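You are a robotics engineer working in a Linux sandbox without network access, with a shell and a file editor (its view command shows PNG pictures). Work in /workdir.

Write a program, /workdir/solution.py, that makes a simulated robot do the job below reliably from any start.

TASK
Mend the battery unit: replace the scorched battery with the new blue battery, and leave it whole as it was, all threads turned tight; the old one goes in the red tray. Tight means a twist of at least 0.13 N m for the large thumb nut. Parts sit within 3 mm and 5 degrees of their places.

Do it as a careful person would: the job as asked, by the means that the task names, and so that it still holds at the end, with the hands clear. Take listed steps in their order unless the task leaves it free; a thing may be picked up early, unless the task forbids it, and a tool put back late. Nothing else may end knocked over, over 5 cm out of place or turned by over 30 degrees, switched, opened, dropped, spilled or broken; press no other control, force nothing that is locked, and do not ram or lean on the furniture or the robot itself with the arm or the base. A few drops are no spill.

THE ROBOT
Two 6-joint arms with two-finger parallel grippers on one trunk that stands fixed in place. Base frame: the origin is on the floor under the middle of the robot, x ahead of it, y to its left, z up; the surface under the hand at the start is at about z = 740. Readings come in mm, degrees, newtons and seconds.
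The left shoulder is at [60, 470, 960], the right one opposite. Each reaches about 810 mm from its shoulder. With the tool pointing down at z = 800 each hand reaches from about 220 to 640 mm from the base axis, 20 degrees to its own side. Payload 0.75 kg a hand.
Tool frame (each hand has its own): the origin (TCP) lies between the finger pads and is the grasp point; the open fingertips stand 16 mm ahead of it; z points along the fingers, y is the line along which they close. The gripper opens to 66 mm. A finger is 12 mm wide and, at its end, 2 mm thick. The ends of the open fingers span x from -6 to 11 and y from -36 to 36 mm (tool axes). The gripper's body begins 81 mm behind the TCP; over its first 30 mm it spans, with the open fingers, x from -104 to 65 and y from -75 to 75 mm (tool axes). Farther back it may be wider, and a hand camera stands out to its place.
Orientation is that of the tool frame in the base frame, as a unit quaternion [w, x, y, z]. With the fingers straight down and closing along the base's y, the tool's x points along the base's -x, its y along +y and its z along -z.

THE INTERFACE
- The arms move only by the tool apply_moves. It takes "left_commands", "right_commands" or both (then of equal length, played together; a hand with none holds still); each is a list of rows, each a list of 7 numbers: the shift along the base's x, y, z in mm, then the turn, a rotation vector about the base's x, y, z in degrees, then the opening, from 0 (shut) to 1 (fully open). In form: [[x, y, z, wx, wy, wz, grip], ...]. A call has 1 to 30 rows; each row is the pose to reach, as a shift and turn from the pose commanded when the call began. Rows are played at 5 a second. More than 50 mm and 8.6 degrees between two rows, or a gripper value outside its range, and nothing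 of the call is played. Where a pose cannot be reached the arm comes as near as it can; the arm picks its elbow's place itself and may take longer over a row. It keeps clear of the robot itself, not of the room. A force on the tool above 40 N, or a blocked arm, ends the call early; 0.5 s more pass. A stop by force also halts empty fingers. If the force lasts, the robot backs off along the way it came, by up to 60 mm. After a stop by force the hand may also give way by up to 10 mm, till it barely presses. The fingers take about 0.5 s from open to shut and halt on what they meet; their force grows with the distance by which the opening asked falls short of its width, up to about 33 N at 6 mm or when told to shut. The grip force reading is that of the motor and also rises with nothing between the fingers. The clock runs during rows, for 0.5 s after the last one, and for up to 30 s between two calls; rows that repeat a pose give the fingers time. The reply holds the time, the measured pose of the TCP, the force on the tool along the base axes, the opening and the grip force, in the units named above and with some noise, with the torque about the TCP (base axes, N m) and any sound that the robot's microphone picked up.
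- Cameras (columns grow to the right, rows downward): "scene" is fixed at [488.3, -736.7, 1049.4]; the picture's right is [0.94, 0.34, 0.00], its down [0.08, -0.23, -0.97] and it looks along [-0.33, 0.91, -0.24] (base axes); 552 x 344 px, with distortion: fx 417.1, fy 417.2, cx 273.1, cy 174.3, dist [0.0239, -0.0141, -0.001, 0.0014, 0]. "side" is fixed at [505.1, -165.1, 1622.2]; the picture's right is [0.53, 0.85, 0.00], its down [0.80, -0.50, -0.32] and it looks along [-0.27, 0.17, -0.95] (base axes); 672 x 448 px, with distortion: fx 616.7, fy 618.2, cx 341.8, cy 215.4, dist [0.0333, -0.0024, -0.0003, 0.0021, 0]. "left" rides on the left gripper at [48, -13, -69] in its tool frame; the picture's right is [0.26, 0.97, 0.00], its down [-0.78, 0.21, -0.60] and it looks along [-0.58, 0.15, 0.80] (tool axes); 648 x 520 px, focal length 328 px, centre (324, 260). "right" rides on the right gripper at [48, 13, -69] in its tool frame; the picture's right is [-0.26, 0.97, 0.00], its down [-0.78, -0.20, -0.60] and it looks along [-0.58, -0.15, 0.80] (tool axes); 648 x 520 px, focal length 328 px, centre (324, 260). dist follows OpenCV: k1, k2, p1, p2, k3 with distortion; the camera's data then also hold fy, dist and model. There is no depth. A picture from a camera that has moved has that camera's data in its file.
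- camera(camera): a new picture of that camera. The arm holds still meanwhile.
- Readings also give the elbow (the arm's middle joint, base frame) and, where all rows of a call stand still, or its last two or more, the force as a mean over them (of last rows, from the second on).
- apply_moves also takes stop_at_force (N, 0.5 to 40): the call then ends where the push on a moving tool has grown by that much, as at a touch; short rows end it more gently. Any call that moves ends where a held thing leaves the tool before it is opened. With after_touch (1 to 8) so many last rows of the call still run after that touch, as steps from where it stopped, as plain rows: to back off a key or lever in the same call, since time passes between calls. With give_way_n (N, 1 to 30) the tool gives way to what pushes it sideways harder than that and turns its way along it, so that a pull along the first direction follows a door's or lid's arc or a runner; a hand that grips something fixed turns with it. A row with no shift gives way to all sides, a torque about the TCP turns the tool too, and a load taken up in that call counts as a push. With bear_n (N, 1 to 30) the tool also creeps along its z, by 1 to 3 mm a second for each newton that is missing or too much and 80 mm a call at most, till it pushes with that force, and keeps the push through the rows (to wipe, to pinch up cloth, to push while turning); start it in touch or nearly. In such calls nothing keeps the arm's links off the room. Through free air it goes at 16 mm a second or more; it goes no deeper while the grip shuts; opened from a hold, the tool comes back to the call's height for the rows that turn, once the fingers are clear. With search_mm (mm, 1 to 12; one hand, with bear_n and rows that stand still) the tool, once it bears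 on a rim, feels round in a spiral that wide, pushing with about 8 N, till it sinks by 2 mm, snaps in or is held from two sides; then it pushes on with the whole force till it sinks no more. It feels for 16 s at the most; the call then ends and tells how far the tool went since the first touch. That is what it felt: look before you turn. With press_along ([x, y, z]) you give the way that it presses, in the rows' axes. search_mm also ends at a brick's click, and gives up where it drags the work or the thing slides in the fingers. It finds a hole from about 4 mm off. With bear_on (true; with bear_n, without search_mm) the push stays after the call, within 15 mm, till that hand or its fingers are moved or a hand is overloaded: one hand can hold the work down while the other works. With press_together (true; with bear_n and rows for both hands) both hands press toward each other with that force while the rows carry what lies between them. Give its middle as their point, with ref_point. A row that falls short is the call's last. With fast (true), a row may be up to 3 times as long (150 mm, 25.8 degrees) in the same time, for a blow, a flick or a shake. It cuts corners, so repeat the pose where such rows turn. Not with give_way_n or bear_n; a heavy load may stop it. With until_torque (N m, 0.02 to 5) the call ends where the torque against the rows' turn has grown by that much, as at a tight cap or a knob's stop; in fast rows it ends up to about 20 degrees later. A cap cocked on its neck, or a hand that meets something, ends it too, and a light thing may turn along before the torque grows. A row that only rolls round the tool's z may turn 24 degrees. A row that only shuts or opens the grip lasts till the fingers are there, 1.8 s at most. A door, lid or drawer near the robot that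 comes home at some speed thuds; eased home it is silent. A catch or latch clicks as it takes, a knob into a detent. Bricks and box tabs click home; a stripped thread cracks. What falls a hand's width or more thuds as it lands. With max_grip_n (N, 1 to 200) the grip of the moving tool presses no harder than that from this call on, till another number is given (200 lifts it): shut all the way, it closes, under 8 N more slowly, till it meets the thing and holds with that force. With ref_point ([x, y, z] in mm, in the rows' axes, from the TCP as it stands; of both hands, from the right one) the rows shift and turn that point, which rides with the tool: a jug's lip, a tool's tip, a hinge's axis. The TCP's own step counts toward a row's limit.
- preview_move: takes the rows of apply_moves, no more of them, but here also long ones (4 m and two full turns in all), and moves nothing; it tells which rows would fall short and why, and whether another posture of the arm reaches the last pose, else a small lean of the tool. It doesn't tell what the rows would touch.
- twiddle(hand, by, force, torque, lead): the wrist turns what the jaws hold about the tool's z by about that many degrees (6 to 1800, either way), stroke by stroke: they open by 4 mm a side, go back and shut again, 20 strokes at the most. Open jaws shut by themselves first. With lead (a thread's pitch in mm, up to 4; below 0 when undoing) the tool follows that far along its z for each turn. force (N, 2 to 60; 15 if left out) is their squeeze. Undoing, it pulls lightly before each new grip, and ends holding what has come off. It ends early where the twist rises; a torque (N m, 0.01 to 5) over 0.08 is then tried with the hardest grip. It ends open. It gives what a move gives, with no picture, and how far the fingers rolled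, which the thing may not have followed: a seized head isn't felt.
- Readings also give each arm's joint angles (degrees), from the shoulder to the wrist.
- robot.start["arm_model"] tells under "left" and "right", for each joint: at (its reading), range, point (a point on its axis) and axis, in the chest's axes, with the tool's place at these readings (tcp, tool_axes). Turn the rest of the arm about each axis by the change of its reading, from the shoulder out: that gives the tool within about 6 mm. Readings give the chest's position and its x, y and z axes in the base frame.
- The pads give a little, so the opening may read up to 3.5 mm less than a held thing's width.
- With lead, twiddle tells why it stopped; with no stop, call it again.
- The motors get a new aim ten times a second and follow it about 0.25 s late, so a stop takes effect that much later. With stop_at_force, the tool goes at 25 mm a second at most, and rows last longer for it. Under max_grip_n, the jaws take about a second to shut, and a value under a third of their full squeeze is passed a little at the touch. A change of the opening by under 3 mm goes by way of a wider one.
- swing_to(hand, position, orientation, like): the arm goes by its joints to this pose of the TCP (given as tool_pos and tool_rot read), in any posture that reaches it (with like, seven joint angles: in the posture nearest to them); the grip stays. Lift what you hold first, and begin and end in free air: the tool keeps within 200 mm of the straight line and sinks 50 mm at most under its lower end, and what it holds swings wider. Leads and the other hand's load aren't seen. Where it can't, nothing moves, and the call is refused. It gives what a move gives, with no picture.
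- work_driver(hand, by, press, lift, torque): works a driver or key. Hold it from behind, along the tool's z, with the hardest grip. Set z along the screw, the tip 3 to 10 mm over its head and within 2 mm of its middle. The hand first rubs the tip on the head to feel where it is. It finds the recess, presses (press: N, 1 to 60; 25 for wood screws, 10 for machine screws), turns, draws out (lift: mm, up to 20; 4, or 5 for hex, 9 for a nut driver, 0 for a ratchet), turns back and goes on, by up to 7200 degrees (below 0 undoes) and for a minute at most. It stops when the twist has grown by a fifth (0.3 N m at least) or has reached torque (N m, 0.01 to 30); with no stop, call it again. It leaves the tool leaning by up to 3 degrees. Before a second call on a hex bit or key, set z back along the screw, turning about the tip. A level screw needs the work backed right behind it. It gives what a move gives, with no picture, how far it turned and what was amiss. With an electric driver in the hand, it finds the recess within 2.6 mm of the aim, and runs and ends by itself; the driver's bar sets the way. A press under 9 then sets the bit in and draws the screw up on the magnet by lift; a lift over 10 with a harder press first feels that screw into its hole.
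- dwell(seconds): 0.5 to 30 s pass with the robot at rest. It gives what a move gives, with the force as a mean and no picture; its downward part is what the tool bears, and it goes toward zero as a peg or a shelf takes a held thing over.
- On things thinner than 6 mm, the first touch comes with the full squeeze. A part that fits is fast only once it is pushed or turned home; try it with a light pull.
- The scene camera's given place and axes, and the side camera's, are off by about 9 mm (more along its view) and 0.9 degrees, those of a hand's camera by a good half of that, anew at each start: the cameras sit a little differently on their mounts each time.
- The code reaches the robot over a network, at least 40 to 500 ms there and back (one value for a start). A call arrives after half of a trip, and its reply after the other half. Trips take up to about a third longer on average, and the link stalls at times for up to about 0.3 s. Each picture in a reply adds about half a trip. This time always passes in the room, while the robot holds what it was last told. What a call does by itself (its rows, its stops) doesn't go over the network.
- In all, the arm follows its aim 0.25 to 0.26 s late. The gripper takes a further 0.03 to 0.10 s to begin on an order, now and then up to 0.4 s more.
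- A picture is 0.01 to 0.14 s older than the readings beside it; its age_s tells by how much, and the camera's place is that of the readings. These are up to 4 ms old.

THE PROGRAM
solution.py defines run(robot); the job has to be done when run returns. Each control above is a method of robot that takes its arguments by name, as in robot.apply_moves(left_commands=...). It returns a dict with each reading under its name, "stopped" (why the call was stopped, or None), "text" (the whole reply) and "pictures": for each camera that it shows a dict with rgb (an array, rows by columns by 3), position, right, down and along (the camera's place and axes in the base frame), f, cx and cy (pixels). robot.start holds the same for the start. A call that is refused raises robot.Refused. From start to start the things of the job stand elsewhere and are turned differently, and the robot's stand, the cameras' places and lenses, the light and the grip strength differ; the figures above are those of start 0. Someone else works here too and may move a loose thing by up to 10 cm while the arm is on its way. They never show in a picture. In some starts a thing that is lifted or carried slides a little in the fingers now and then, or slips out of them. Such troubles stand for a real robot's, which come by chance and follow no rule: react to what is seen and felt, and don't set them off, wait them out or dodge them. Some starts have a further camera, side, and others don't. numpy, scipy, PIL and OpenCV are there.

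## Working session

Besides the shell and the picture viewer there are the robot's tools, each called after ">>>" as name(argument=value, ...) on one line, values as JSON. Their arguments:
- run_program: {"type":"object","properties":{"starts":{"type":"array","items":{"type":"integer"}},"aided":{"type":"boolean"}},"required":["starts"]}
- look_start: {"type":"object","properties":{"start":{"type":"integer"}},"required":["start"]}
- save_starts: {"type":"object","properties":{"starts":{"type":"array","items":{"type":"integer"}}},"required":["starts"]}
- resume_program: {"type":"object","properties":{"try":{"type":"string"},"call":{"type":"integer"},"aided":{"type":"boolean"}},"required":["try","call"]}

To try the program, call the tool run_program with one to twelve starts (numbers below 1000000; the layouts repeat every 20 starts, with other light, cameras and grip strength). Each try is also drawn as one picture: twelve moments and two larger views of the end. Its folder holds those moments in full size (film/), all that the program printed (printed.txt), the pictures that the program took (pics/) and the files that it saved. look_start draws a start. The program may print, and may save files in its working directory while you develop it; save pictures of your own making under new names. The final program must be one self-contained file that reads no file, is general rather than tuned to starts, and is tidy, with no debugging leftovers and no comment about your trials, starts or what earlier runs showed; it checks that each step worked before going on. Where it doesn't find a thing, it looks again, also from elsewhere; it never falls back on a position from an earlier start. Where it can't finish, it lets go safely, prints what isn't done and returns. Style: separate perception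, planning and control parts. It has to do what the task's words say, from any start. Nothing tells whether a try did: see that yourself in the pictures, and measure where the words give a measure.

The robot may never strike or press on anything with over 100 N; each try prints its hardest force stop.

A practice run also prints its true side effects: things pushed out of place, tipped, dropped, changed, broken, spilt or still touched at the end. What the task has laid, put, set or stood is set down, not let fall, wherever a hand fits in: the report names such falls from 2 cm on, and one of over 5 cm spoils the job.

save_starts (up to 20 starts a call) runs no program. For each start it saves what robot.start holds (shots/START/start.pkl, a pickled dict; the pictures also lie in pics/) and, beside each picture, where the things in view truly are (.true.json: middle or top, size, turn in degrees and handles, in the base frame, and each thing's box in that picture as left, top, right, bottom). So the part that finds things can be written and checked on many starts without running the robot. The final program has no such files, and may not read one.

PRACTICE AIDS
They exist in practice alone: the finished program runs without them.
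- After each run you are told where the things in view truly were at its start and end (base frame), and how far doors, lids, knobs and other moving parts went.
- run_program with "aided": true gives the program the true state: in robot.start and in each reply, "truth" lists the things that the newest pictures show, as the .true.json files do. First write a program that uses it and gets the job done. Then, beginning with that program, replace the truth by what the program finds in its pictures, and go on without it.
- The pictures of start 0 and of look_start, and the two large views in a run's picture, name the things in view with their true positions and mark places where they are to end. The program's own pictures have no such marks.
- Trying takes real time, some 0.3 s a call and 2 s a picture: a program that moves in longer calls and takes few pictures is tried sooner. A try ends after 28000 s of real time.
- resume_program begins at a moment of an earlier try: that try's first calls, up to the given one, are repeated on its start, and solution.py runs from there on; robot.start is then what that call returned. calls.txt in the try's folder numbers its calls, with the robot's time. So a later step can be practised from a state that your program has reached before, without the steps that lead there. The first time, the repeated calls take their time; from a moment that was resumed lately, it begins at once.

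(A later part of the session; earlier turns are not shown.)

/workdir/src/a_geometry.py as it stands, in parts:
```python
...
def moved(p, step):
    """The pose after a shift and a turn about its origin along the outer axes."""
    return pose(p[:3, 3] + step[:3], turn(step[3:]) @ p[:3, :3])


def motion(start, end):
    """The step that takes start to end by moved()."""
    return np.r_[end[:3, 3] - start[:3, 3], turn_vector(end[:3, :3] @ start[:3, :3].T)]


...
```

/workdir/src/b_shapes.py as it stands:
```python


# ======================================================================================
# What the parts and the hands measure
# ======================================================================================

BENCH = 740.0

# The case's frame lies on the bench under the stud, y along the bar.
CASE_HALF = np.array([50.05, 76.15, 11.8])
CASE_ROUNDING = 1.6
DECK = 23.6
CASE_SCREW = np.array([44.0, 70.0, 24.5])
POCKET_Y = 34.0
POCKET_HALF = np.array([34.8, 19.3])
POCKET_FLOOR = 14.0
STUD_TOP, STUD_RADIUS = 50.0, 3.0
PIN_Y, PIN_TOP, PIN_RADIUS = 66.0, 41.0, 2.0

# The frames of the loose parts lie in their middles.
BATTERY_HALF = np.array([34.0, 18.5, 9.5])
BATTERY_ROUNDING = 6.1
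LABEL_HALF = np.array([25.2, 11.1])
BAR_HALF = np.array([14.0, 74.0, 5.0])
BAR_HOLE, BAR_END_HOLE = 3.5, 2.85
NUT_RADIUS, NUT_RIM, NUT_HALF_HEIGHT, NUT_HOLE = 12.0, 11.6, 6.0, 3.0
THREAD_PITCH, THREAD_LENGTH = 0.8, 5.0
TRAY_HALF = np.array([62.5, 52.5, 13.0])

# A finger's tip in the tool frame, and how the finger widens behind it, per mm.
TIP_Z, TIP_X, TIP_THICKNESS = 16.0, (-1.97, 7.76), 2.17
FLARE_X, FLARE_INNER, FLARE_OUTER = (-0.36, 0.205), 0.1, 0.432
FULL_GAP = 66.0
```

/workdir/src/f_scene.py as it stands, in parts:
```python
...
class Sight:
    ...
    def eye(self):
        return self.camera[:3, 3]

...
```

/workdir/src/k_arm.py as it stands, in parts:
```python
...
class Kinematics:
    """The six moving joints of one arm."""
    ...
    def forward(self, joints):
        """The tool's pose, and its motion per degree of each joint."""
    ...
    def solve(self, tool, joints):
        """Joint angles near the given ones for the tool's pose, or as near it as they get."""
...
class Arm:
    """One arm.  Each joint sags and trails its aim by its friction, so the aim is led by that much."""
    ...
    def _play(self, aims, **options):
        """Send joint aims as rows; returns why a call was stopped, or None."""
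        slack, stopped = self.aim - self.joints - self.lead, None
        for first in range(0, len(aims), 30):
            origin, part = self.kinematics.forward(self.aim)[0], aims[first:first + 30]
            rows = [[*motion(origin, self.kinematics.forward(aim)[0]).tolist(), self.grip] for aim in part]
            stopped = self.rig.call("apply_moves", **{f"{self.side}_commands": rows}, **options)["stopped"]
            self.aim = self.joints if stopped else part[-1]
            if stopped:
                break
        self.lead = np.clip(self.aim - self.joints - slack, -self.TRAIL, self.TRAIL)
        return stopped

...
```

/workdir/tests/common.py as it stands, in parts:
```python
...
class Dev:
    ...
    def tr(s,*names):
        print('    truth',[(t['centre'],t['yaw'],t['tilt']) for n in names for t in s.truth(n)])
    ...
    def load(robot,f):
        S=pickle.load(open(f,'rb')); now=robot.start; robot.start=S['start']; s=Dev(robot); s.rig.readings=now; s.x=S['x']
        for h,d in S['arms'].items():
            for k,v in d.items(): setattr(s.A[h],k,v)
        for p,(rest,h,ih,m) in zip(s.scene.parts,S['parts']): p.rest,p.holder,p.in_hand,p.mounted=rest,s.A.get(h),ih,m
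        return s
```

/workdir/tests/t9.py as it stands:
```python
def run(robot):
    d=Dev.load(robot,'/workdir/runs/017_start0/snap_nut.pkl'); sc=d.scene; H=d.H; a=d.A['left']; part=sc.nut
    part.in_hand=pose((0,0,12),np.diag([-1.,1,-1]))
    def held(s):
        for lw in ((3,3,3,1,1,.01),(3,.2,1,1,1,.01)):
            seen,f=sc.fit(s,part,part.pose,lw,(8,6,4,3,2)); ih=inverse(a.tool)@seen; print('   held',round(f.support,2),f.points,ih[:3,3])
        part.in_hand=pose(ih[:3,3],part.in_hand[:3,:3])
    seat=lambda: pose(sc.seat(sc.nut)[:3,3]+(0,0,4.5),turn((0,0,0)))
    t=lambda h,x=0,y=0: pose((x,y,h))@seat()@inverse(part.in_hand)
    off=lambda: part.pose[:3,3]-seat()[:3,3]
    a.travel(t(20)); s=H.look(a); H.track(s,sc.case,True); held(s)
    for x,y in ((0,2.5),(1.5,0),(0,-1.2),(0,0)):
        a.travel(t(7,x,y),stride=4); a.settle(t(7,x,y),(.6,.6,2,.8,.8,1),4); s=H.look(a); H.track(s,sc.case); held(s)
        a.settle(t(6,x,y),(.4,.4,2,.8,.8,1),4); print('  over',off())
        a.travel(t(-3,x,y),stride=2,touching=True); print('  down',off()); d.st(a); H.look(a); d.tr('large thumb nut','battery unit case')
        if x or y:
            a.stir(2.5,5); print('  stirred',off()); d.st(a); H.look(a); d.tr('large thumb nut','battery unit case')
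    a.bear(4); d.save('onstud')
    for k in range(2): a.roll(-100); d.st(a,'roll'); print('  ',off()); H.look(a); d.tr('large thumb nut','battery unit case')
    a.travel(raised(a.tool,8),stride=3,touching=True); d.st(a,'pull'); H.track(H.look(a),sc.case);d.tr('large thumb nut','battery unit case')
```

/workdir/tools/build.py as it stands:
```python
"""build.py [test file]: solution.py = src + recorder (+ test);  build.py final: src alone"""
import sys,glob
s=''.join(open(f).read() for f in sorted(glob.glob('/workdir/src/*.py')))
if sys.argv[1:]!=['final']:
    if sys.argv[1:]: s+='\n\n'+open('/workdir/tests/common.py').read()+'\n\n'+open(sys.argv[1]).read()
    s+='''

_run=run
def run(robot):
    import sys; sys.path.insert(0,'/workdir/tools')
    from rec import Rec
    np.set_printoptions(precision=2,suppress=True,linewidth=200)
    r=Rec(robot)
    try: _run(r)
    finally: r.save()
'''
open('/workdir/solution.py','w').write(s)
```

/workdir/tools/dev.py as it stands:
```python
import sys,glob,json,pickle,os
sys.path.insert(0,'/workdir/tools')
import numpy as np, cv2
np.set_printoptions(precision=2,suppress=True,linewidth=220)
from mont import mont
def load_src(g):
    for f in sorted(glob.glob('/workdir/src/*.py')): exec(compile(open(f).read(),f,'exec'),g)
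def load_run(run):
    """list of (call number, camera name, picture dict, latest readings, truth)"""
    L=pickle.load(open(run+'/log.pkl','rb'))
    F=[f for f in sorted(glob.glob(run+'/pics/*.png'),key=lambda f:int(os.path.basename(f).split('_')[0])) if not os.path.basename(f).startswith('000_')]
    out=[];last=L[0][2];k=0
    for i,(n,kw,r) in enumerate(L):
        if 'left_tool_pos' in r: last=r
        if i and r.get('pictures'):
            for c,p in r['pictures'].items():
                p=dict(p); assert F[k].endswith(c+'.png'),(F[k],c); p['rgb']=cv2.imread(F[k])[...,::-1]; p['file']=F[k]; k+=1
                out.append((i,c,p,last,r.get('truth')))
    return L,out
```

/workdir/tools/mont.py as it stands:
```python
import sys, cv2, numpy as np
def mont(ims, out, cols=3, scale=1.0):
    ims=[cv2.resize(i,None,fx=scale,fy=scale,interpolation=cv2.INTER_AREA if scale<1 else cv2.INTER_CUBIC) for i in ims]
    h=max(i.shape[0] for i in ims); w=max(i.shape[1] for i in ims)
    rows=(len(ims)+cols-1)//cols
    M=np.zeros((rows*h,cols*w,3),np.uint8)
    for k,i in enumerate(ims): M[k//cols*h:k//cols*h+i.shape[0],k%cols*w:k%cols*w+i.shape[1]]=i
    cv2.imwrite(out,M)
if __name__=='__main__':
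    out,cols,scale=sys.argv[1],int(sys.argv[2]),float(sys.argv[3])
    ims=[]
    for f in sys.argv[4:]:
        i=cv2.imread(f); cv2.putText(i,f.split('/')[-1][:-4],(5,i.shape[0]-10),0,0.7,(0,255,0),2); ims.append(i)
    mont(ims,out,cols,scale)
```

```bash
cd /workdir && cat > tools/afterstop.py <<'E'
from dev import *
load_src(globals())
from scipy.optimize import least_squares
def fit(run,h,model):
    L=pickle.load(open(run+'/log.pkl','rb')); k=Kinematics(pickle.load(open(model+'/log.pkl','rb'))[0][2],h)
    J=lambda r:np.array(r[h+'_joint angles'])[k.moving]
    S=[i for i,(n,kw,r) in enumerate(L) if r.get('stopped') and n=='apply_moves']
    for s,e in zip(S,S[1:]+[len(L)]):
        q0=J(L[s][2]); P0=k.forward(q0)[0]
        C=[(kw,r) for n,kw,r in L[s+1:e] if n=='apply_moves' and h+'_commands' in kw]
        if len(C)<3: continue
        def leads(x):
            P=moved(P0,x); return np.array([k.solve(P:=moved(P,np.array(kw[h+'_commands'][-1][:6])),J(r))-J(r) for kw,r in C])
        res=lambda x:np.r_[((leads(x)-Arm.SAG)/[.2,1,.6,.2,.4,.4]).ravel(),x[:3]*.02,x[3:]*.1]
        o=least_squares(res,np.zeros(6),loss='soft_l1',max_nfev=10,jac=lambda x:np.stack([(res(x+.05*e)-res(x))/.05 for e in np.eye(6)],1))
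        print(run,s,len(C),L[s][2]['stopped'][:200]); print('  offset',o.x,'joint',k.solve(moved(P0,o.x),q0)-q0,' sag would be',motion(P0,k.forward(q0+Arm.SAG)[0]),'F',L[s][2][h+'_wrist_force'])
        print('  resid sd',(leads(o.x)-Arm.SAG).std(0),'before',(leads(o.x*0)-Arm.SAG).std(0))
fit('runs/018_start0','left','runs/016_start0')
for r,h in (('014_start0','left'),('012_start0','left'),('012_start5','left'),('011_start0','left'),('010_start0','left'),('013_start0','left'),('013_start5','left')): fit('runs/'+r,h,'runs/'+r)
E
python3 tools/afterstop.py
```

```text
runs/018_start0 12 30 stopped in row 5 (left hand): the force on the tool passed its limit at 40 N (the readings are from after the stop); the commanded pose is now the measured one
  offset [ 2.69 -3.08 15.46 -1.14 -0.9   0.17] joint [-0.02 -1.4  -0.26 -0.02  0.2   0.15]  sag would be [ 3.58 -4.67 17.52 -1.55 -1.19 -0.  ] F [-1.8, 0.1, -0.9]
  resid sd [0.09 0.56 0.55 0.14 0.35 0.17] before [0.12 2.   3.86 0.31 2.66 0.19]
runs/014_start0 105 3 stopped in row 5 (left hand): the held thing left the tool; the commanded pose is now the measured one
  offset [ 2.31 -3.09 10.7  -0.86 -0.87 -0.33] joint [ 0.06 -0.86 -0.39 -0.16  0.03 -0.24]  sag would be [ 3.53 -4.56 17.51 -1.54 -1.2   0.  ] F [3.2, -4.6, 0.1]
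  resid sd [0.05 0.49 0.06 0.08 0.03 0.12] before [0.13 0.68 0.51 0.53 0.41 0.19]
runs/012_start0 63 12 stopped in row 1 (left hand): the force on the tool passed its limit at 40 N (the readings are from after the stop); the commanded pose is now the measured one
  offset [ 0.99 -2.07 13.33 -0.78 -0.61 -0.76] joint [ 0.04 -1.35  0.08  0.01  0.28 -0.71]  sag would be [ 3.65 -4.66 17.72 -1.53 -1.2  -0.  ] F [3.0, -2.3, -0.8]
  resid sd [0.07 0.16 0.35 0.1  0.23 0.36] before [0.13 0.28 0.58 0.3  0.65 0.44]
runs/012_start5 34 25 stopped in row 11 (left hand): the force on the tool passed its limit at 40 N (the readings are from after the stop); the commanded pose is now the measured one
  offset [ 3.23 -1.07 17.55 -0.93 -0.53 -0.27] joint [-0.25 -1.82 -0.18 -0.    0.96 -0.47]  sag would be [ 3.29 -5.66 16.07 -1.69 -0.98  0.  ] F [0.2, 1.4, 6.5]
  resid sd [0.08 0.67 0.11 0.08 0.6  0.76] before [0.16 0.69 0.21 0.57 0.77 0.44]
runs/013_start0 27 9 stopped in row 4 (left hand): the held thing left the tool; the commanded pose is now the measured one
  offset [ 1.72 -4.25 15.   -1.11 -0.95  0.1 ] joint [ 0.15 -1.25 -0.45 -0.11  0.24  0.27]  sag would be [ 3.5  -4.8  17.61 -1.58 -1.15  0.  ] F [3.9, -4.9, 3.1]
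  resid sd [0.04 0.52 0.19 0.05 0.2  0.14] before [0.13 0.93 0.81 0.37 0.58 0.17]
runs/013_start5 31 6 stopped in row 4 (left hand): the held thing left the tool; the commanded pose is now the measured one
  offset [ 2.59 -4.82 13.   -1.4  -0.71  0.17] joint [-0.01 -1.17 -0.45  0.13  0.05  0.1 ]  sag would be [ 3.34 -5.49 16.07 -1.67 -1.01  0.  ] F [1.5, -3.7, 0.8]
  resid sd [0.12 0.68 0.12 0.05 0.14 0.15] before [0.15 0.79 0.19 0.22 0.32 0.24]
```

```bash
cd /workdir && python3 - <<'E'
p='src/k_arm.py'; s=open(p).read()
s=s.replace('''            self.aim = self.joints if stopped else part[-1]
            if stopped:
                break
        self.lead =''','''            self.aim = part[-1]
            if stopped:
                self.aim, self.lead = self.joints + self.sag, np.zeros(6)
                return stopped
        self.lead =''').replace('''        self.lead = np.clip(self.aim - self.joints - slack, -self.TRAIL, self.TRAIL)
        return stopped''','''        self.lead = np.clip(self.aim - self.joints - slack, -self.TRAIL, self.TRAIL)
        return None''').replace("slack, stopped = self.aim - self.joints - self.lead, None","slack = self.aim - self.joints - self.lead")
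open(p,'w').write(s)
E
sed -i 's/12.0, 11.6, 6.0/12.0, 11.7, 6.0/' src/b_shapes.py
sed -i 's/pose((0,0,12),np.diag/pose((0,0,9.5),np.diag/; s/for x,y in ((0,2.5),(1.5,0),(0,-1.2),(0,0)):/for x,y in ((0,3.5),(2.5,0),(0,-2),(-1.5,0),(0,0)):/' tests/t9.py; sed -i 's/for lw in ((3,3,3,1,1,.01),(3,.2,1,1,1,.01)):/for lw in ((3,3,1.5,1,1,.01),):/; s/d.st(a); H.look(a); d.tr(.large thumb nut.,.battery unit case.)/d.st(a)/' tests/t9.py; python3 tools/build.py tests/t9.py
```

```text
(no output)
```

>>> resume_program(try="017_start0", call=161, aided=true)

```text
start 0: the program ran to its end; ended at 447 s after 63 calls; force stops 0; side effects: bu nut is still touched; picture: runs/019_start0/film.png
truly, at the start (base frame, mm): blue battery middle [415.0, 44.0, 763.0], turned -90.0 degrees; blue battery middle [423.0, 148.0, 749.0], turned -24.0 degrees; yellow clamp bar middle [415.0, 10.0, 778.0], turned -90.0 degrees; large thumb nut middle [415.0, 10.0, 789.0], turned -90.0 degrees; scorched battery middle [415.0, -24.0, 763.0], turned -90.0 degrees; red tray top [347.0, -196.0, 744.0], turned -94.0 degrees; battery unit case middle [415.0, 10.0, 765.0], turned -90.0 degrees; insulating tape middle [545.0, 90.0, 749.0], turned -90.0 degrees; small screw middle [599.0, 179.0, 756.0], turned 70.0 degrees; small screw middle [611.0, 222.0, 756.0], turned -24.0 degrees; steel parts dish middle [620.0, 200.0, 761.0], turned -90.0 degrees; small screw middle [631.0, 190.0, 756.0], turned 23.0 degrees; red tray middle [347.0, -196.0, 753.0], turned -94.0 degrees; tester's TEST key middle [574.0, 357.0, 764.0], slid to -0.0 (shut 0.0, open 2.0); cell tester's contact clip middle [565.0, 383.0, 770.0], turned to -0.0 degrees (shut 0.0, open 100.0); cell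 tester middle [595.0, 380.0, 754.0], turned -96.0 degrees
truly, at the end (base frame, mm): blue battery middle [410.0, 51.0, 764.0], turned -90.0 degrees; blue battery middle [423.0, 148.0, 749.0], turned -24.0 degrees; yellow clamp bar middle [410.0, 17.0, 778.0], turned -90.0 degrees; large thumb nut middle [410.0, 17.0, 793.0], turned -135.0 degrees; scorched battery middle [411.0, -16.0, 764.0], turned -90.0 degrees; red tray top [347.0, -196.0, 744.0], turned -94.0 degrees; battery unit case middle [410.0, 17.0, 765.0], turned -90.0 degrees; insulating tape middle [545.0, 90.0, 749.0], turned -90.0 degrees; red tray middle [347.0, -196.0, 753.0], turned -94.0 degrees; red lead middle [365.0, -410.0, 743.0]; parts bin middle [640.0, -50.0, 802.0], turned -90.0 degrees; small screw middle [599.0, 179.0, 756.0], turned 70.0 degrees; steel parts dish middle [620.0, 200.0, 761.0], turned -90.0 degrees; small screw middle [631.0, 190.0, 756.0], turned 23.0 degrees; small screw middle [611.0, 222.0, 756.0], turned -24.0 degrees; pencil middle [635.0, -195.0, 744.0], turned 8.0 degrees
truly, parts that move: tester's TEST key slides from 0 (shut) to 2 (open) mm: -0 at the start, -0 to -0 on the way, -0 at the end; cell tester's contact clip turns from 0 (shut) to 100 (open) degrees: -0 at the start, -0 to -0 on the way, -0 at the end
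  track case 0.82 250 [ 0.22  1.16  2.43  0.24 -0.24  0.03]
   held 0.74 37 [-0.54 -0.28  8.18]
  track case 0.83 248 [ 0.37 -0.29  0.33 -0.01  0.09  0.  ]
   held 0.69 36 [-0.18 -0.39  7.71]
  over [-0.97  3.73  7.03]
  down [-0.66  0.39  0.83]
     pos [-0.75  0.87 62.04] roll 52 lead [-0.56  1.36  0.23] F [-9.9, 12.4, 11.4] gap 21.3  
  stirred [-0.59  0.3   0.63]
     pos [-0.66  0.76 61.84] roll 52 lead [-1.35  1.06  0.01] F [6.0, -8.1, 9.8] gap 21.3  
  track case 0.9 269 [ 0.05  1.38  0.01 -0.78  0.73  0.07]
   held 0.7 35 [-0.21 -0.12  7.06]
  over [2.6  0.27 3.47]
  down [ 3.81 -1.61  3.57]
     pos [ 3.5  -1.67 64.14] roll 51 lead [-2.34  1.48  0.01] F [3.4, -5.5, 0.7] gap 21.3  
  stirred [ 6.95 -5.59  0.78]
     pos [ 6.37 -5.75 61.34] roll 51 lead [-2.17  1.85  0.  ] F [12.9, -16.0, 4.0] gap 21.3  
  track case 0.86 254 [-2.43  2.44  0.16  0.1   0.56  0.15]
   held 0.76 38 [-0.15 -0.14  7.  ]
  over [-0.33 -1.5   6.79]
  down [-0.41 -1.98  1.29]
     pos [-0.62 -1.84 61.79] roll 51 lead [-0.9   1.18  0.09] F [0.2, 0.1, 10.1] gap 21.3  
  stirred [-0.25 -2.08  1.19]
     pos [-0.43 -1.95 61.69] roll 51 lead [-1.66  1.24  0.2 ] F [8.9, -9.9, 9.3] gap 21.3  
  track case 0.81 239 [-0.73 -0.63 -0.28  0.46 -0.16 -0.64]
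   held 0.6 32 [ 0.33 -0.45  6.82]
  over [-1.74  0.45  7.15]
  down [-1.66  0.28  1.45]
     pos [-1.22  0.83 61.76] roll 51 lead [-0.58  0.28  0.49] F [-13.6, 18.2, 8.1] gap 21.3  
  stirred [-1.66  0.29  1.45]
     pos [-1.22  0.83 61.76] roll 51 lead [-1.47  0.74 -0.  ] F [-4.0, 4.4, 4.3] gap 21.3  
  track case 0.82 247 [-0.97  2.17  0.1   0.45 -0.45  0.11]
   held 0.66 35 [ 0.5  -0.54  6.19]
  over [ 0.42 -0.54  5.28]
  down [ 0.12 -0.07  2.08]
     pos [ 0.65  0.47 61.76] roll 52 lead [-2.13  0.61  0.24] F [7.9, -10.4, 1.2] gap 21.3  
SNAP onstud call 57
    roll pos [-0.91 -0.65 61.66] roll -48 lead [-1.45  0.42 -0.39] F [-4.2, 3.8, 2.9] gap 21.3  
   [-1.32 -0.13  1.97]
    truth [([410.0, 17.0, 793.0], -35.0, 0), ([410.0, 17.0, 765.0], -90.0, 0)]
    roll pos [-1.34  0.77 61.36] roll -148 lead [-0.85 -0.88 -0.49] F [-7.8, 9.4, 4.8] gap 21.3  
   [-0.72  1.01  1.67]
    truth [([410.0, 17.0, 793.0], -135.0, 0), ([410.0, 17.0, 765.0], -90.0, 0)]
    pull pos [-2.08  1.81 61.56] roll -148 lead [-2.91 -0.76 -0.04] F [4.4, -5.5, -12.6] gap 21.3  
  track case 0.79 215 [-1.79  0.67 -0.11 -1.05  0.21  0.04]
    truth [([410.0, 17.0, 793.0], -135.0, 0), ([410.0, 17.0, 765.0], -90.0, 0)]
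```

```bash
cd /workdir && head -24 runs/019_start0/printed.txt | cut -c1-170
```

```text
  track case 0.82 250 [ 0.22  1.16  2.43  0.24 -0.24  0.03]
   held 0.74 37 [-0.54 -0.28  8.18]
  track case 0.83 248 [ 0.37 -0.29  0.33 -0.01  0.09  0.  ]
   held 0.69 36 [-0.18 -0.39  7.71]
  over [-0.97  3.73  7.03]
  down [-0.66  0.39  0.83]
     pos [-0.75  0.87 62.04] roll 52 lead [-0.56  1.36  0.23] F [-9.9, 12.4, 11.4] gap 21.3  
  stirred [-0.59  0.3   0.63]
     pos [-0.66  0.76 61.84] roll 52 lead [-1.35  1.06  0.01] F [6.0, -8.1, 9.8] gap 21.3  
  track case 0.9 269 [ 0.05  1.38  0.01 -0.78  0.73  0.07]
   held 0.7 35 [-0.21 -0.12  7.06]
  over [2.6  0.27 3.47]
  down [ 3.81 -1.61  3.57]
     pos [ 3.5  -1.67 64.14] roll 51 lead [-2.34  1.48  0.01] F [3.4, -5.5, 0.7] gap 21.3  
  stirred [ 6.95 -5.59  0.78]
     pos [ 6.37 -5.75 61.34] roll 51 lead [-2.17  1.85  0.  ] F [12.9, -16.0, 4.0] gap 21.3  
  track case 0.86 254 [-2.43  2.44  0.16  0.1   0.56  0.15]
   held 0.76 38 [-0.15 -0.14  7.  ]
  over [-0.33 -1.5   6.79]
  down [-0.41 -1.98  1.29]
     pos [-0.62 -1.84 61.79] roll 51 lead [-0.9   1.18  0.09] F [0.2, 0.1, 10.1] gap 21.3  
  stirred [-0.25 -2.08  1.19]
     pos [-0.43 -1.95 61.69] roll 51 lead [-1.66  1.24  0.2 ] F [8.9, -9.9, 9.3] gap 21.3  
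  track case 0.81 239 [-0.73 -0.63 -0.28  0.46 -0.16 -0.64]
```

```bash
cd /workdir && python3 - <<'E'
import json,glob,numpy as np
for s in range(20):
    T=[]
    for f in glob.glob(f'shots/{s}/pics/*.true.json'): T+=json.load(open(f))['things']
    g=lambda n:[t for t in T if t['name']==n and 'centre' in t]
    c=np.array(g('battery unit case')[0]['centre']); b=[t for t in g('blue battery') if t['centre'][2]<755]; tr=g('red tray')
    b=b[0] if b else None; tr=tr[0] if tr else None
    d=lambda p,y:round(np.hypot(p[0]-60,p[1]-y))
    print(s,c[:2],'spare',b and (b['centre'][:2],b['yaw'],'L',d(b['centre'],470)),'tray',tr and (tr['centre'][:2],tr['yaw'],'R',d(tr['centre'],-470),'L',d(tr['centre'],470)))
E
```

```text
0 [415.  10.] spare ([423.0, 148.0], -24.0, 'L', 485) tray ([347.0, -196.0], -94.0, 'R', 397, 'L', 725)
1 [415.  10.] spare ([421.0, 207.0], -166.0, 'L', 447) tray ([360.0, -160.0], -110.0, 'R', 431, 'L', 698)
2 [415.  10.] spare ([325.0, 168.0], 113.0, 'L', 402) tray ([398.0, -155.0], -83.0, 'R', 462, 'L', 711)
3 [365. -40.] spare ([390.0, 198.0], 107.0, 'L', 428) tray ([330.0, -222.0], -96.0, 'R', 367, 'L', 743)
4 [465. -40.] spare ([481.0, 212.0], -57.0, 'L', 494) tray ([470.0, -200.0], -102.0, 'R', 491, 'L', 785)
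5 [315.  10.] spare ([306.0, 151.0], 166.0, 'L', 403) tray ([301.0, -187.0], -92.0, 'R', 372, 'L', 700)
6 [365. -90.] spare ([443.0, 124.0], -147.0, 'L', 516) tray ([284.0, -294.0], -88.0, 'R', 285, 'L', 796)
7 [365. -90.] spare ([395.0, 75.0], -10.0, 'L', 518) tray ([305.0, -258.0], -115.0, 'R', 324, 'L', 768)
8 [365. -40.] spare ([335.0, 160.0], -28.0, 'L', 414) tray ([331.0, -219.0], -76.0, 'R', 369, 'L', 740)
9 [465. -40.] spare ([366.0, 151.0], -40.0, 'L', 442) tray ([472.0, -204.0], -85.0, 'R', 490, 'L', 790)
10 [415.  10.] spare ([472.0, 211.0], -17.0, 'L', 487) tray ([383.0, -196.0], -88.0, 'R', 424, 'L', 740)
11 [465. -40.] spare ([515.0, 169.0], 36.0, 'L', 546) tray ([423.0, -196.0], -84.0, 'R', 455, 'L', 759)
12 [315.  10.] spare ([323.0, 245.0], -114.0, 'L', 346) tray ([314.0, -181.0], -82.0, 'R', 385, 'L', 699)
13 [365.  10.] spare ([261.0, 137.0], -113.0, 'L', 389) tray ([317.0, -153.0], -103.0, 'R', 408, 'L', 674)
14 [365. -90.] spare ([336.0, 43.0], 6.0, 'L', 508) tray ([393.0, -262.0], -92.0, 'R', 393, 'L', 804)
15 [315.  10.] spare ([344.0, 179.0], -68.0, 'L', 407) tray ([303.0, -174.0], -97.0, 'R', 383, 'L', 688)
16 [315.  10.] spare ([253.0, 198.0], -156.0, 'L', 334) tray ([287.0, -163.0], -74.0, 'R', 382, 'L', 672)
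17 [365.  60.] spare ([405.0, 315.0], 60.0, 'L', 378) tray ([354.0, -121.0], -92.0, 'R', 456, 'L', 660)
18 [415.  10.] spare ([426.0, 186.0], -126.0, 'L', 463) tray ([382.0, -140.0], -89.0, 'R', 461, 'L', 690)
19 [415.  60.] spare ([301.0, 214.0], -163.0, 'L', 352) tray ([392.0, -107.0], -84.0, 'R', 492, 'L', 666)
```

```bash
cd /workdir; ls; ls src tests tools runs; wc -l src/*.py tests/*.py tools/*.py
```

```text
pics
runs
shots
solution.py
src
start0
tests
tools
view
runs:
002_start0
003_start0
004_start0
004_start20
005_start4
005_start5
006_start5
007_start4
007_start5
008_start4
008_start5
009_start4
010_start0
011_start0
012_start0
012_start5
013_start0
013_start5
014_start0
015_start0
015_start4
016_start0
017_start0
018_start0
019_start0

src:
a_geometry.py
b_shapes.py
c_view.py
d_fit.py
e_models.py
f_scene.py
k_arm.py
l_skills.py

tests:
common.py
t1.py
t2.py
t3.py
t4.py
t5.py
t6.py
t7.py
t8.py
t9.py

tools:
__pycache__
afterstop.py
build.py
dev.py
fingers0.py
fingers1.py
geo1.py
geo2.py
kin.py
lead.py
mont.py
ortho.py
ov.py
rec.py
sysid.py
sysid2.py
sysid3.py
sysid4.py
torq.py
truecmd.py
   94 src/a_geometry.py
   33 src/b_shapes.py
  181 src/c_view.py
   85 src/d_fit.py
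   61 src/e_models.py
  130 src/f_scene.py
  232 src/k_arm.py
   42 src/l_skills.py
   24 tests/common.py
   18 tests/t1.py
   14 tests/t2.py
   24 tests/t3.py
   20 tests/t4.py
   28 tests/t5.py
   24 tests/t6.py
   43 tests/t7.py
   38 tests/t8.py
   20 tests/t9.py
   19 tools/afterstop.py
   17 tools/build.py
   19 tools/dev.py
   14 tools/fingers0.py
   65 tools/fingers1.py
   49 tools/geo1.py
   31 tools/geo2.py
   25 tools/kin.py
   13 tools/lead.py
   14 tools/mont.py
   11 tools/ortho.py
   19 tools/ov.py
   18 tools/rec.py
   16 tools/sysid.py
   17 tools/sysid2.py
   12 tools/sysid3.py
   25 tools/sysid4.py
   28 tools/torq.py
   12 tools/truecmd.py
 1535 total
```

```bash
cd /workdir; cat src/a_geometry.py src/b_shapes.py src/c_view.py
```

```text
"""Mend the battery unit: take off the thumb nut and the clamp bar, swap the scorched battery
for the new one, then put the bar back and turn the nut tight.

Lengths are in mm and angles in degrees; a pose is a 4 x 4 matrix.  The arms are soft and their
readings are some degrees off, so every grasp and every fit is aimed with the hand's own camera.
"""
import cv2
import numpy as np
from scipy.spatial import ConvexHull
from scipy.spatial.transform import Rotation


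# ======================================================================================
# Geometry
# ======================================================================================

def turn(vector):
    """Rotation matrix of a rotation vector."""
    return cv2.Rodrigues(np.radians(np.array(vector, float)))[0]


def turn_vector(matrix):
    return Rotation.from_matrix(matrix[:3, :3]).as_rotvec(degrees=True)


def pose(position=(0, 0, 0), rotation=np.eye(3)):
    result = np.eye(4)
    result[:3, :3], result[:3, 3] = rotation, position
    return result


def level_pose(x, y, z, yaw=0.0):
    return pose((x, y, z), turn((0, 0, yaw)))


def hand_pose(position, yaw=0.0):
    """The tool pointing straight down; at yaw 0 it closes along y with its camera toward -x."""
    return pose(position, turn((0, 0, yaw)) @ np.diag([-1.0, 1.0, -1.0]))


def inverse(p):
    return pose(-p[:3, :3].T @ p[:3, 3], p[:3, :3].T)


def carry(p, points):
    """Points of the frame p, in the frame that p is given in."""
    return np.asarray(points, float) @ p[:3, :3].T + p[:3, 3]


def nudged(p, step):
    """The pose after a shift and a turn (six numbers) along its own axes."""
    return p @ pose(step[:3], turn(step[3:]))


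def offset(start, end):
    """The step that takes start to end by nudged()."""
    between = inverse(start) @ end
    return np.r_[between[:3, 3], turn_vector(between)]


def moved(p, step):
    """The pose after a shift and a turn about its origin along the outer axes."""
    return pose(p[:3, 3] + step[:3], turn(step[3:]) @ p[:3, :3])


def motion(start, end):
    """The step that takes start to end by moved()."""
    return np.r_[end[:3, 3] - start[:3, 3], turn_vector(end[:3, :3] @ start[:3, :3].T)]


def raised(p, height):
    return pose((0, 0, height)) @ p


def yaw_of(p):
    return np.degrees(np.arctan2(p[1, 0], p[0, 0]))


def tilt_of(p):
    """Angle between the frame's z and the vertical line."""
    return np.degrees(np.arccos(min(1.0, abs(p[2, 2]))))


def unit(vectors):
    vectors = np.asarray(vectors, float)
    return vectors / np.maximum(np.linalg.norm(vectors, axis=-1, keepdims=True), 1e-9)


def length(vector):
    return float(np.linalg.norm(vector))


def wrap(angle, period=360.0):
    return (angle + period / 2) % period - period / 2


# ======================================================================================
# What the parts and the hands measure
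# ======================================================================================

BENCH = 740.0

# The case's frame lies on the bench under the stud, y along the bar.
CASE_HALF = np.array([50.05, 76.15, 11.8])
CASE_ROUNDING = 1.6
DECK = 23.6
CASE_SCREW = np.array([44.0, 70.0, 24.5])
POCKET_Y = 34.0
POCKET_HALF = np.array([34.8, 19.3])
POCKET_FLOOR = 14.0
STUD_TOP, STUD_RADIUS = 50.0, 3.0
PIN_Y, PIN_TOP, PIN_RADIUS = 66.0, 41.0, 2.0

# The frames of the loose parts lie in their middles.
BATTERY_HALF = np.array([34.0, 18.5, 9.5])
BATTERY_ROUNDING = 6.1
LABEL_HALF = np.array([25.2, 11.1])
BAR_HALF = np.array([14.0, 74.0, 5.0])
BAR_HOLE, BAR_END_HOLE = 3.5, 2.85
NUT_RADIUS, NUT_RIM, NUT_HALF_HEIGHT, NUT_HOLE = 12.0, 11.7, 6.0, 3.0
THREAD_PITCH, THREAD_LENGTH = 0.8, 5.0
TRAY_HALF = np.array([62.5, 52.5, 13.0])

# A finger's tip in the tool frame, and how the finger widens behind it, per mm.
TIP_Z, TIP_X, TIP_THICKNESS = 16.0, (-1.97, 7.76), 2.17
FLARE_X, FLARE_INNER, FLARE_OUTER = (-0.36, 0.205), 0.1, 0.432
FULL_GAP = 66.0


# ======================================================================================
# Perception: pictures and outlines
# ======================================================================================

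# Colour mixes in which a surface stands out from what lies around it.
TONES = {
    "yellow": (0.5, 0.5, -1.0),
    "blue": (-0.7, -0.3, 1.0),
    "brown": (1.4, 0.0, -1.4),
    "red": (1.0, -0.5, -0.5),
    "dark": (-0.33, -0.34, -0.33),
    "light": (0.5, 0.5, 0.0),
    "metal": (0.0, 0.0, 0.0),    # mirrors what is around it: any step in colour counts
}


class View:
    """One picture, white-balanced on the bench, with its lens."""

    def __init__(self, picture):
        rgb = np.ascontiguousarray(picture["rgb"], dtype=np.float32)
        self.rgb = rgb / self._white(rgb)
        self.height, self.width = rgb.shape[:2]
        self.focal = np.array([picture["f"], picture.get("fy", picture["f"])], float)
        self.centre = np.array([picture["cx"], picture["cy"]], float) - 0.5
        self.distortion = np.array(picture.get("dist", np.zeros(5)), float)
        axes = np.array([picture["right"], picture["down"], picture["along"]], float).T
        self.stated_pose = pose(picture["position"], Rotation.from_matrix(axes).as_matrix())

    @staticmethod
    def _white(rgb):
        pixels = rgb[::4, ::4].reshape(-1, 3)
        top, low = pixels.max(1), pixels.min(1)
        pale = pixels[(low > 0.6 * top) & (top > 50)]
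        if len(pale) < 200:
            return np.full(3, 200.0, np.float32)
        brightness = pale.sum(1)
        return pale[brightness >= np.percentile(brightness, 50)].mean(0)

    def project(self, points):
        """Pixels of points given in the camera's frame."""
        flat = points[..., :2] / np.maximum(points[..., 2:], 1.0)
        if self.distortion.any():
            k1, k2, p1, p2, k3 = self.distortion
            x, y = np.clip(flat[..., 0], -2, 2), np.clip(flat[..., 1], -2, 2)
            r2 = x * x + y * y
            radial = 1 + r2 * (k1 + r2 * (k2 + r2 * k3))
            flat = np.stack([x * radial + 2 * p1 * x * y + p2 * (r2 + 2 * x * x),
                             y * radial + 2 * p2 * x * y + p1 * (r2 + 2 * y * y)], -1)
        return flat * self.focal + self.centre

    def rays(self, pixels):
        """Directions in the camera's frame of the given pixels."""
        flat = (np.asarray(pixels, float).reshape(-1, 2) - self.centre) / self.focal
        if self.distortion.any():
            flat = cv2.undistortPoints(flat[:, None], np.eye(3), self.distortion)[:, 0]
        return np.c_[flat, np.ones(len(flat))]

    def contains(self, pixels, margin=0.0):
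        return ((pixels[..., 0] >= margin) & (pixels[..., 0] <= self.width - 1 - margin)
                & (pixels[..., 1] >= margin) & (pixels[..., 1] <= self.height - 1 - margin))

    def sample(self, pixels, image=None):
        """Colours at a rows x columns x 2 array of pixels."""
        return cv2.remap(self.rgb if image is None else image, pixels.astype(np.float32), None,
                         cv2.INTER_LINEAR, borderMode=cv2.BORDER_REPLICATE)


class Outline:
    """Points on the edges of a body: each with the edge's direction, the way out of the
    surface, the tone of that surface and how far the edge is trusted."""

    def __init__(self, points=(), along=(), out=(), tone=(0, 0, 0), trust=1.0):
        self.points = np.array(points, float).reshape(-1, 3)
        shape = self.points.shape
        self.along = np.broadcast_to(np.reshape(along, (-1, 3)), shape)
        self.out = np.broadcast_to(np.reshape(out, (-1, 3)), shape)
        self.tone = np.broadcast_to(TONES[tone] if isinstance(tone, str) else tone, shape)
        self.trust = np.broadcast_to(trust, shape[:1])

    def __len__(self):
        return len(self.points)

    def __getitem__(self, chosen):
        return Outline(self.points[chosen], self.along[chosen], self.out[chosen],
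                       self.tone[chosen], self.trust[chosen])

    def placed(self, p, trust=1.0):
        return Outline(carry(p, self.points), self.along @ p[:3, :3].T, self.out @ p[:3, :3].T,
                       self.tone, self.trust * trust)

    @staticmethod
    def joined(parts):
        parts = list(parts) + [Outline()]
        return Outline(*(np.concatenate([getattr(part, name) for part in parts])
                         for name in ("points", "along", "out", "tone", "trust")))


def line_outline(start, end, out, tone, trust=1.0, spacing=2.0):
    start, end = np.array(start, float), np.array(end, float)
    count = max(2, int(length(end - start) / spacing))
    share = (np.arange(count) + 0.5) / count
    return Outline(start + share[:, None] * (end - start), unit(end - start), out, tone, trust)


def ring_outline(centre, radius, tone, trust=1.0, count=16):
    """A level circle whose inside has the tone."""
    angles = np.arange(count) * 2 * np.pi / count
    out = np.c_[np.cos(angles), np.sin(angles), np.zeros(count)]
    return Outline(centre + radius * out, np.cross((0, 0, 1), out), out, tone, trust)


def rectangle_outline(centre, half, tone, trust=1.0, corner=1.0):
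    """A level rectangle whose inside has the tone."""
    parts = []
    for axis in (0, 1):
        run = np.eye(3)[1 - axis] * (half[1 - axis] - corner)
        for sign in (-1, 1):
            out = np.eye(3)[axis] * sign
            middle = centre + out * half[axis]
            parts.append(line_outline(middle - run, middle + run, out, tone, trust))
    return Outline.joined(parts)


def box_outline(eye, half, rounding, tone, trust=1.0, foot_trust=1.0):
    """The contour of a box with rounded edges around the origin, as seen from the eye."""
    core = np.array(half, float) - rounding
    parts = []
    for axis in range(3):
        a, b = (axis + 1) % 3, (axis + 2) % 3
        run = np.eye(3)[axis] * max(core[axis] - 0.7, 0.5)
        for sign_a, sign_b in ((-1, -1), (-1, 1), (1, -1), (1, 1)):
            if (eye[a] * sign_a > half[a]) == (eye[b] * sign_b > half[b]):
                continue
            middle = np.zeros(3)
            middle[a], middle[b] = sign_a * core[a], sign_b * core[b]
            out = unit(np.cross(run, eye - middle))
            out *= np.sign(out @ middle)
            weight = trust * (foot_trust if middle[2] < 0 else 1.0)
            if weight > 0:
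                edge = middle + rounding * out
                parts.append(line_outline(edge - run, edge + run, out, tone, weight))
    return Outline.joined(parts)


def image_normals(view, outline):
    """Pixels of an outline given in the camera's frame, and its outward normals there."""
    pixels = view.project(outline.points)
    run = unit(view.project(outline.points + 0.2 * outline.along) - pixels)
    normals = np.c_[run[:, 1], -run[:, 0]]
    outward = view.project(outline.points + 0.2 * outline.out) - pixels
    return pixels, normals * np.sign((normals * outward).sum(1))[:, None]


def find_edges(view, pixels, normals, tones, reach):
    """Search across each edge for the step in tone.  Returns how many pixels farther out it
    lies and how clear it is (0 to 1)."""
    steps = np.arange(-reach - 2, reach + 2.01, 0.5)
    across = pixels[:, None] + normals[:, None] * steps[:, None]
    sideways = np.c_[-normals[:, 1], normals[:, 0]][:, None]
    colours = sum(view.sample(across + shift * sideways) for shift in (-1.0, 0.0, 1.0)) / 3
    smooth = cv2.GaussianBlur(colours, (7, 1), 1.2)
    change = smooth[:, :-6] - smooth[:, 6:]
    fall = np.where(tones.any(1)[:, None], np.einsum("nsc,nc->ns", change, tones),
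                    0.7 * np.linalg.norm(change, axis=2))
    brightness = np.maximum(colours[:, :-6].max(2), colours[:, 6:].max(2))
    steps = steps[3:-3]
    contrast = fall / (brightness + 0.3)
    best = np.argmax(contrast * np.exp(-0.5 * (steps / (0.9 * reach + 0.5)) ** 2), 1)
    rows = np.arange(len(best))
    for _ in range(3):
        best = np.clip(best, 1, len(steps) - 2)
        best += np.argmax(fall[rows[:, None], best[:, None] + (-1, 0, 1)], 1) - 1
    inside = (best > 0) & (best < len(steps) - 1)
    best = np.clip(best, 1, len(steps) - 2)
    before, peak, after = (fall[rows, best + k] for k in (-1, 0, 1))
    fine = np.clip(0.5 * (after - before) / np.maximum(2 * peak - before - after, 1e-6), -1, 1)
    clarity = np.clip((contrast[rows, best] - 0.035) / 0.12, 0, 1) * inside
    return steps[best] + 0.5 * fine, clarity
```

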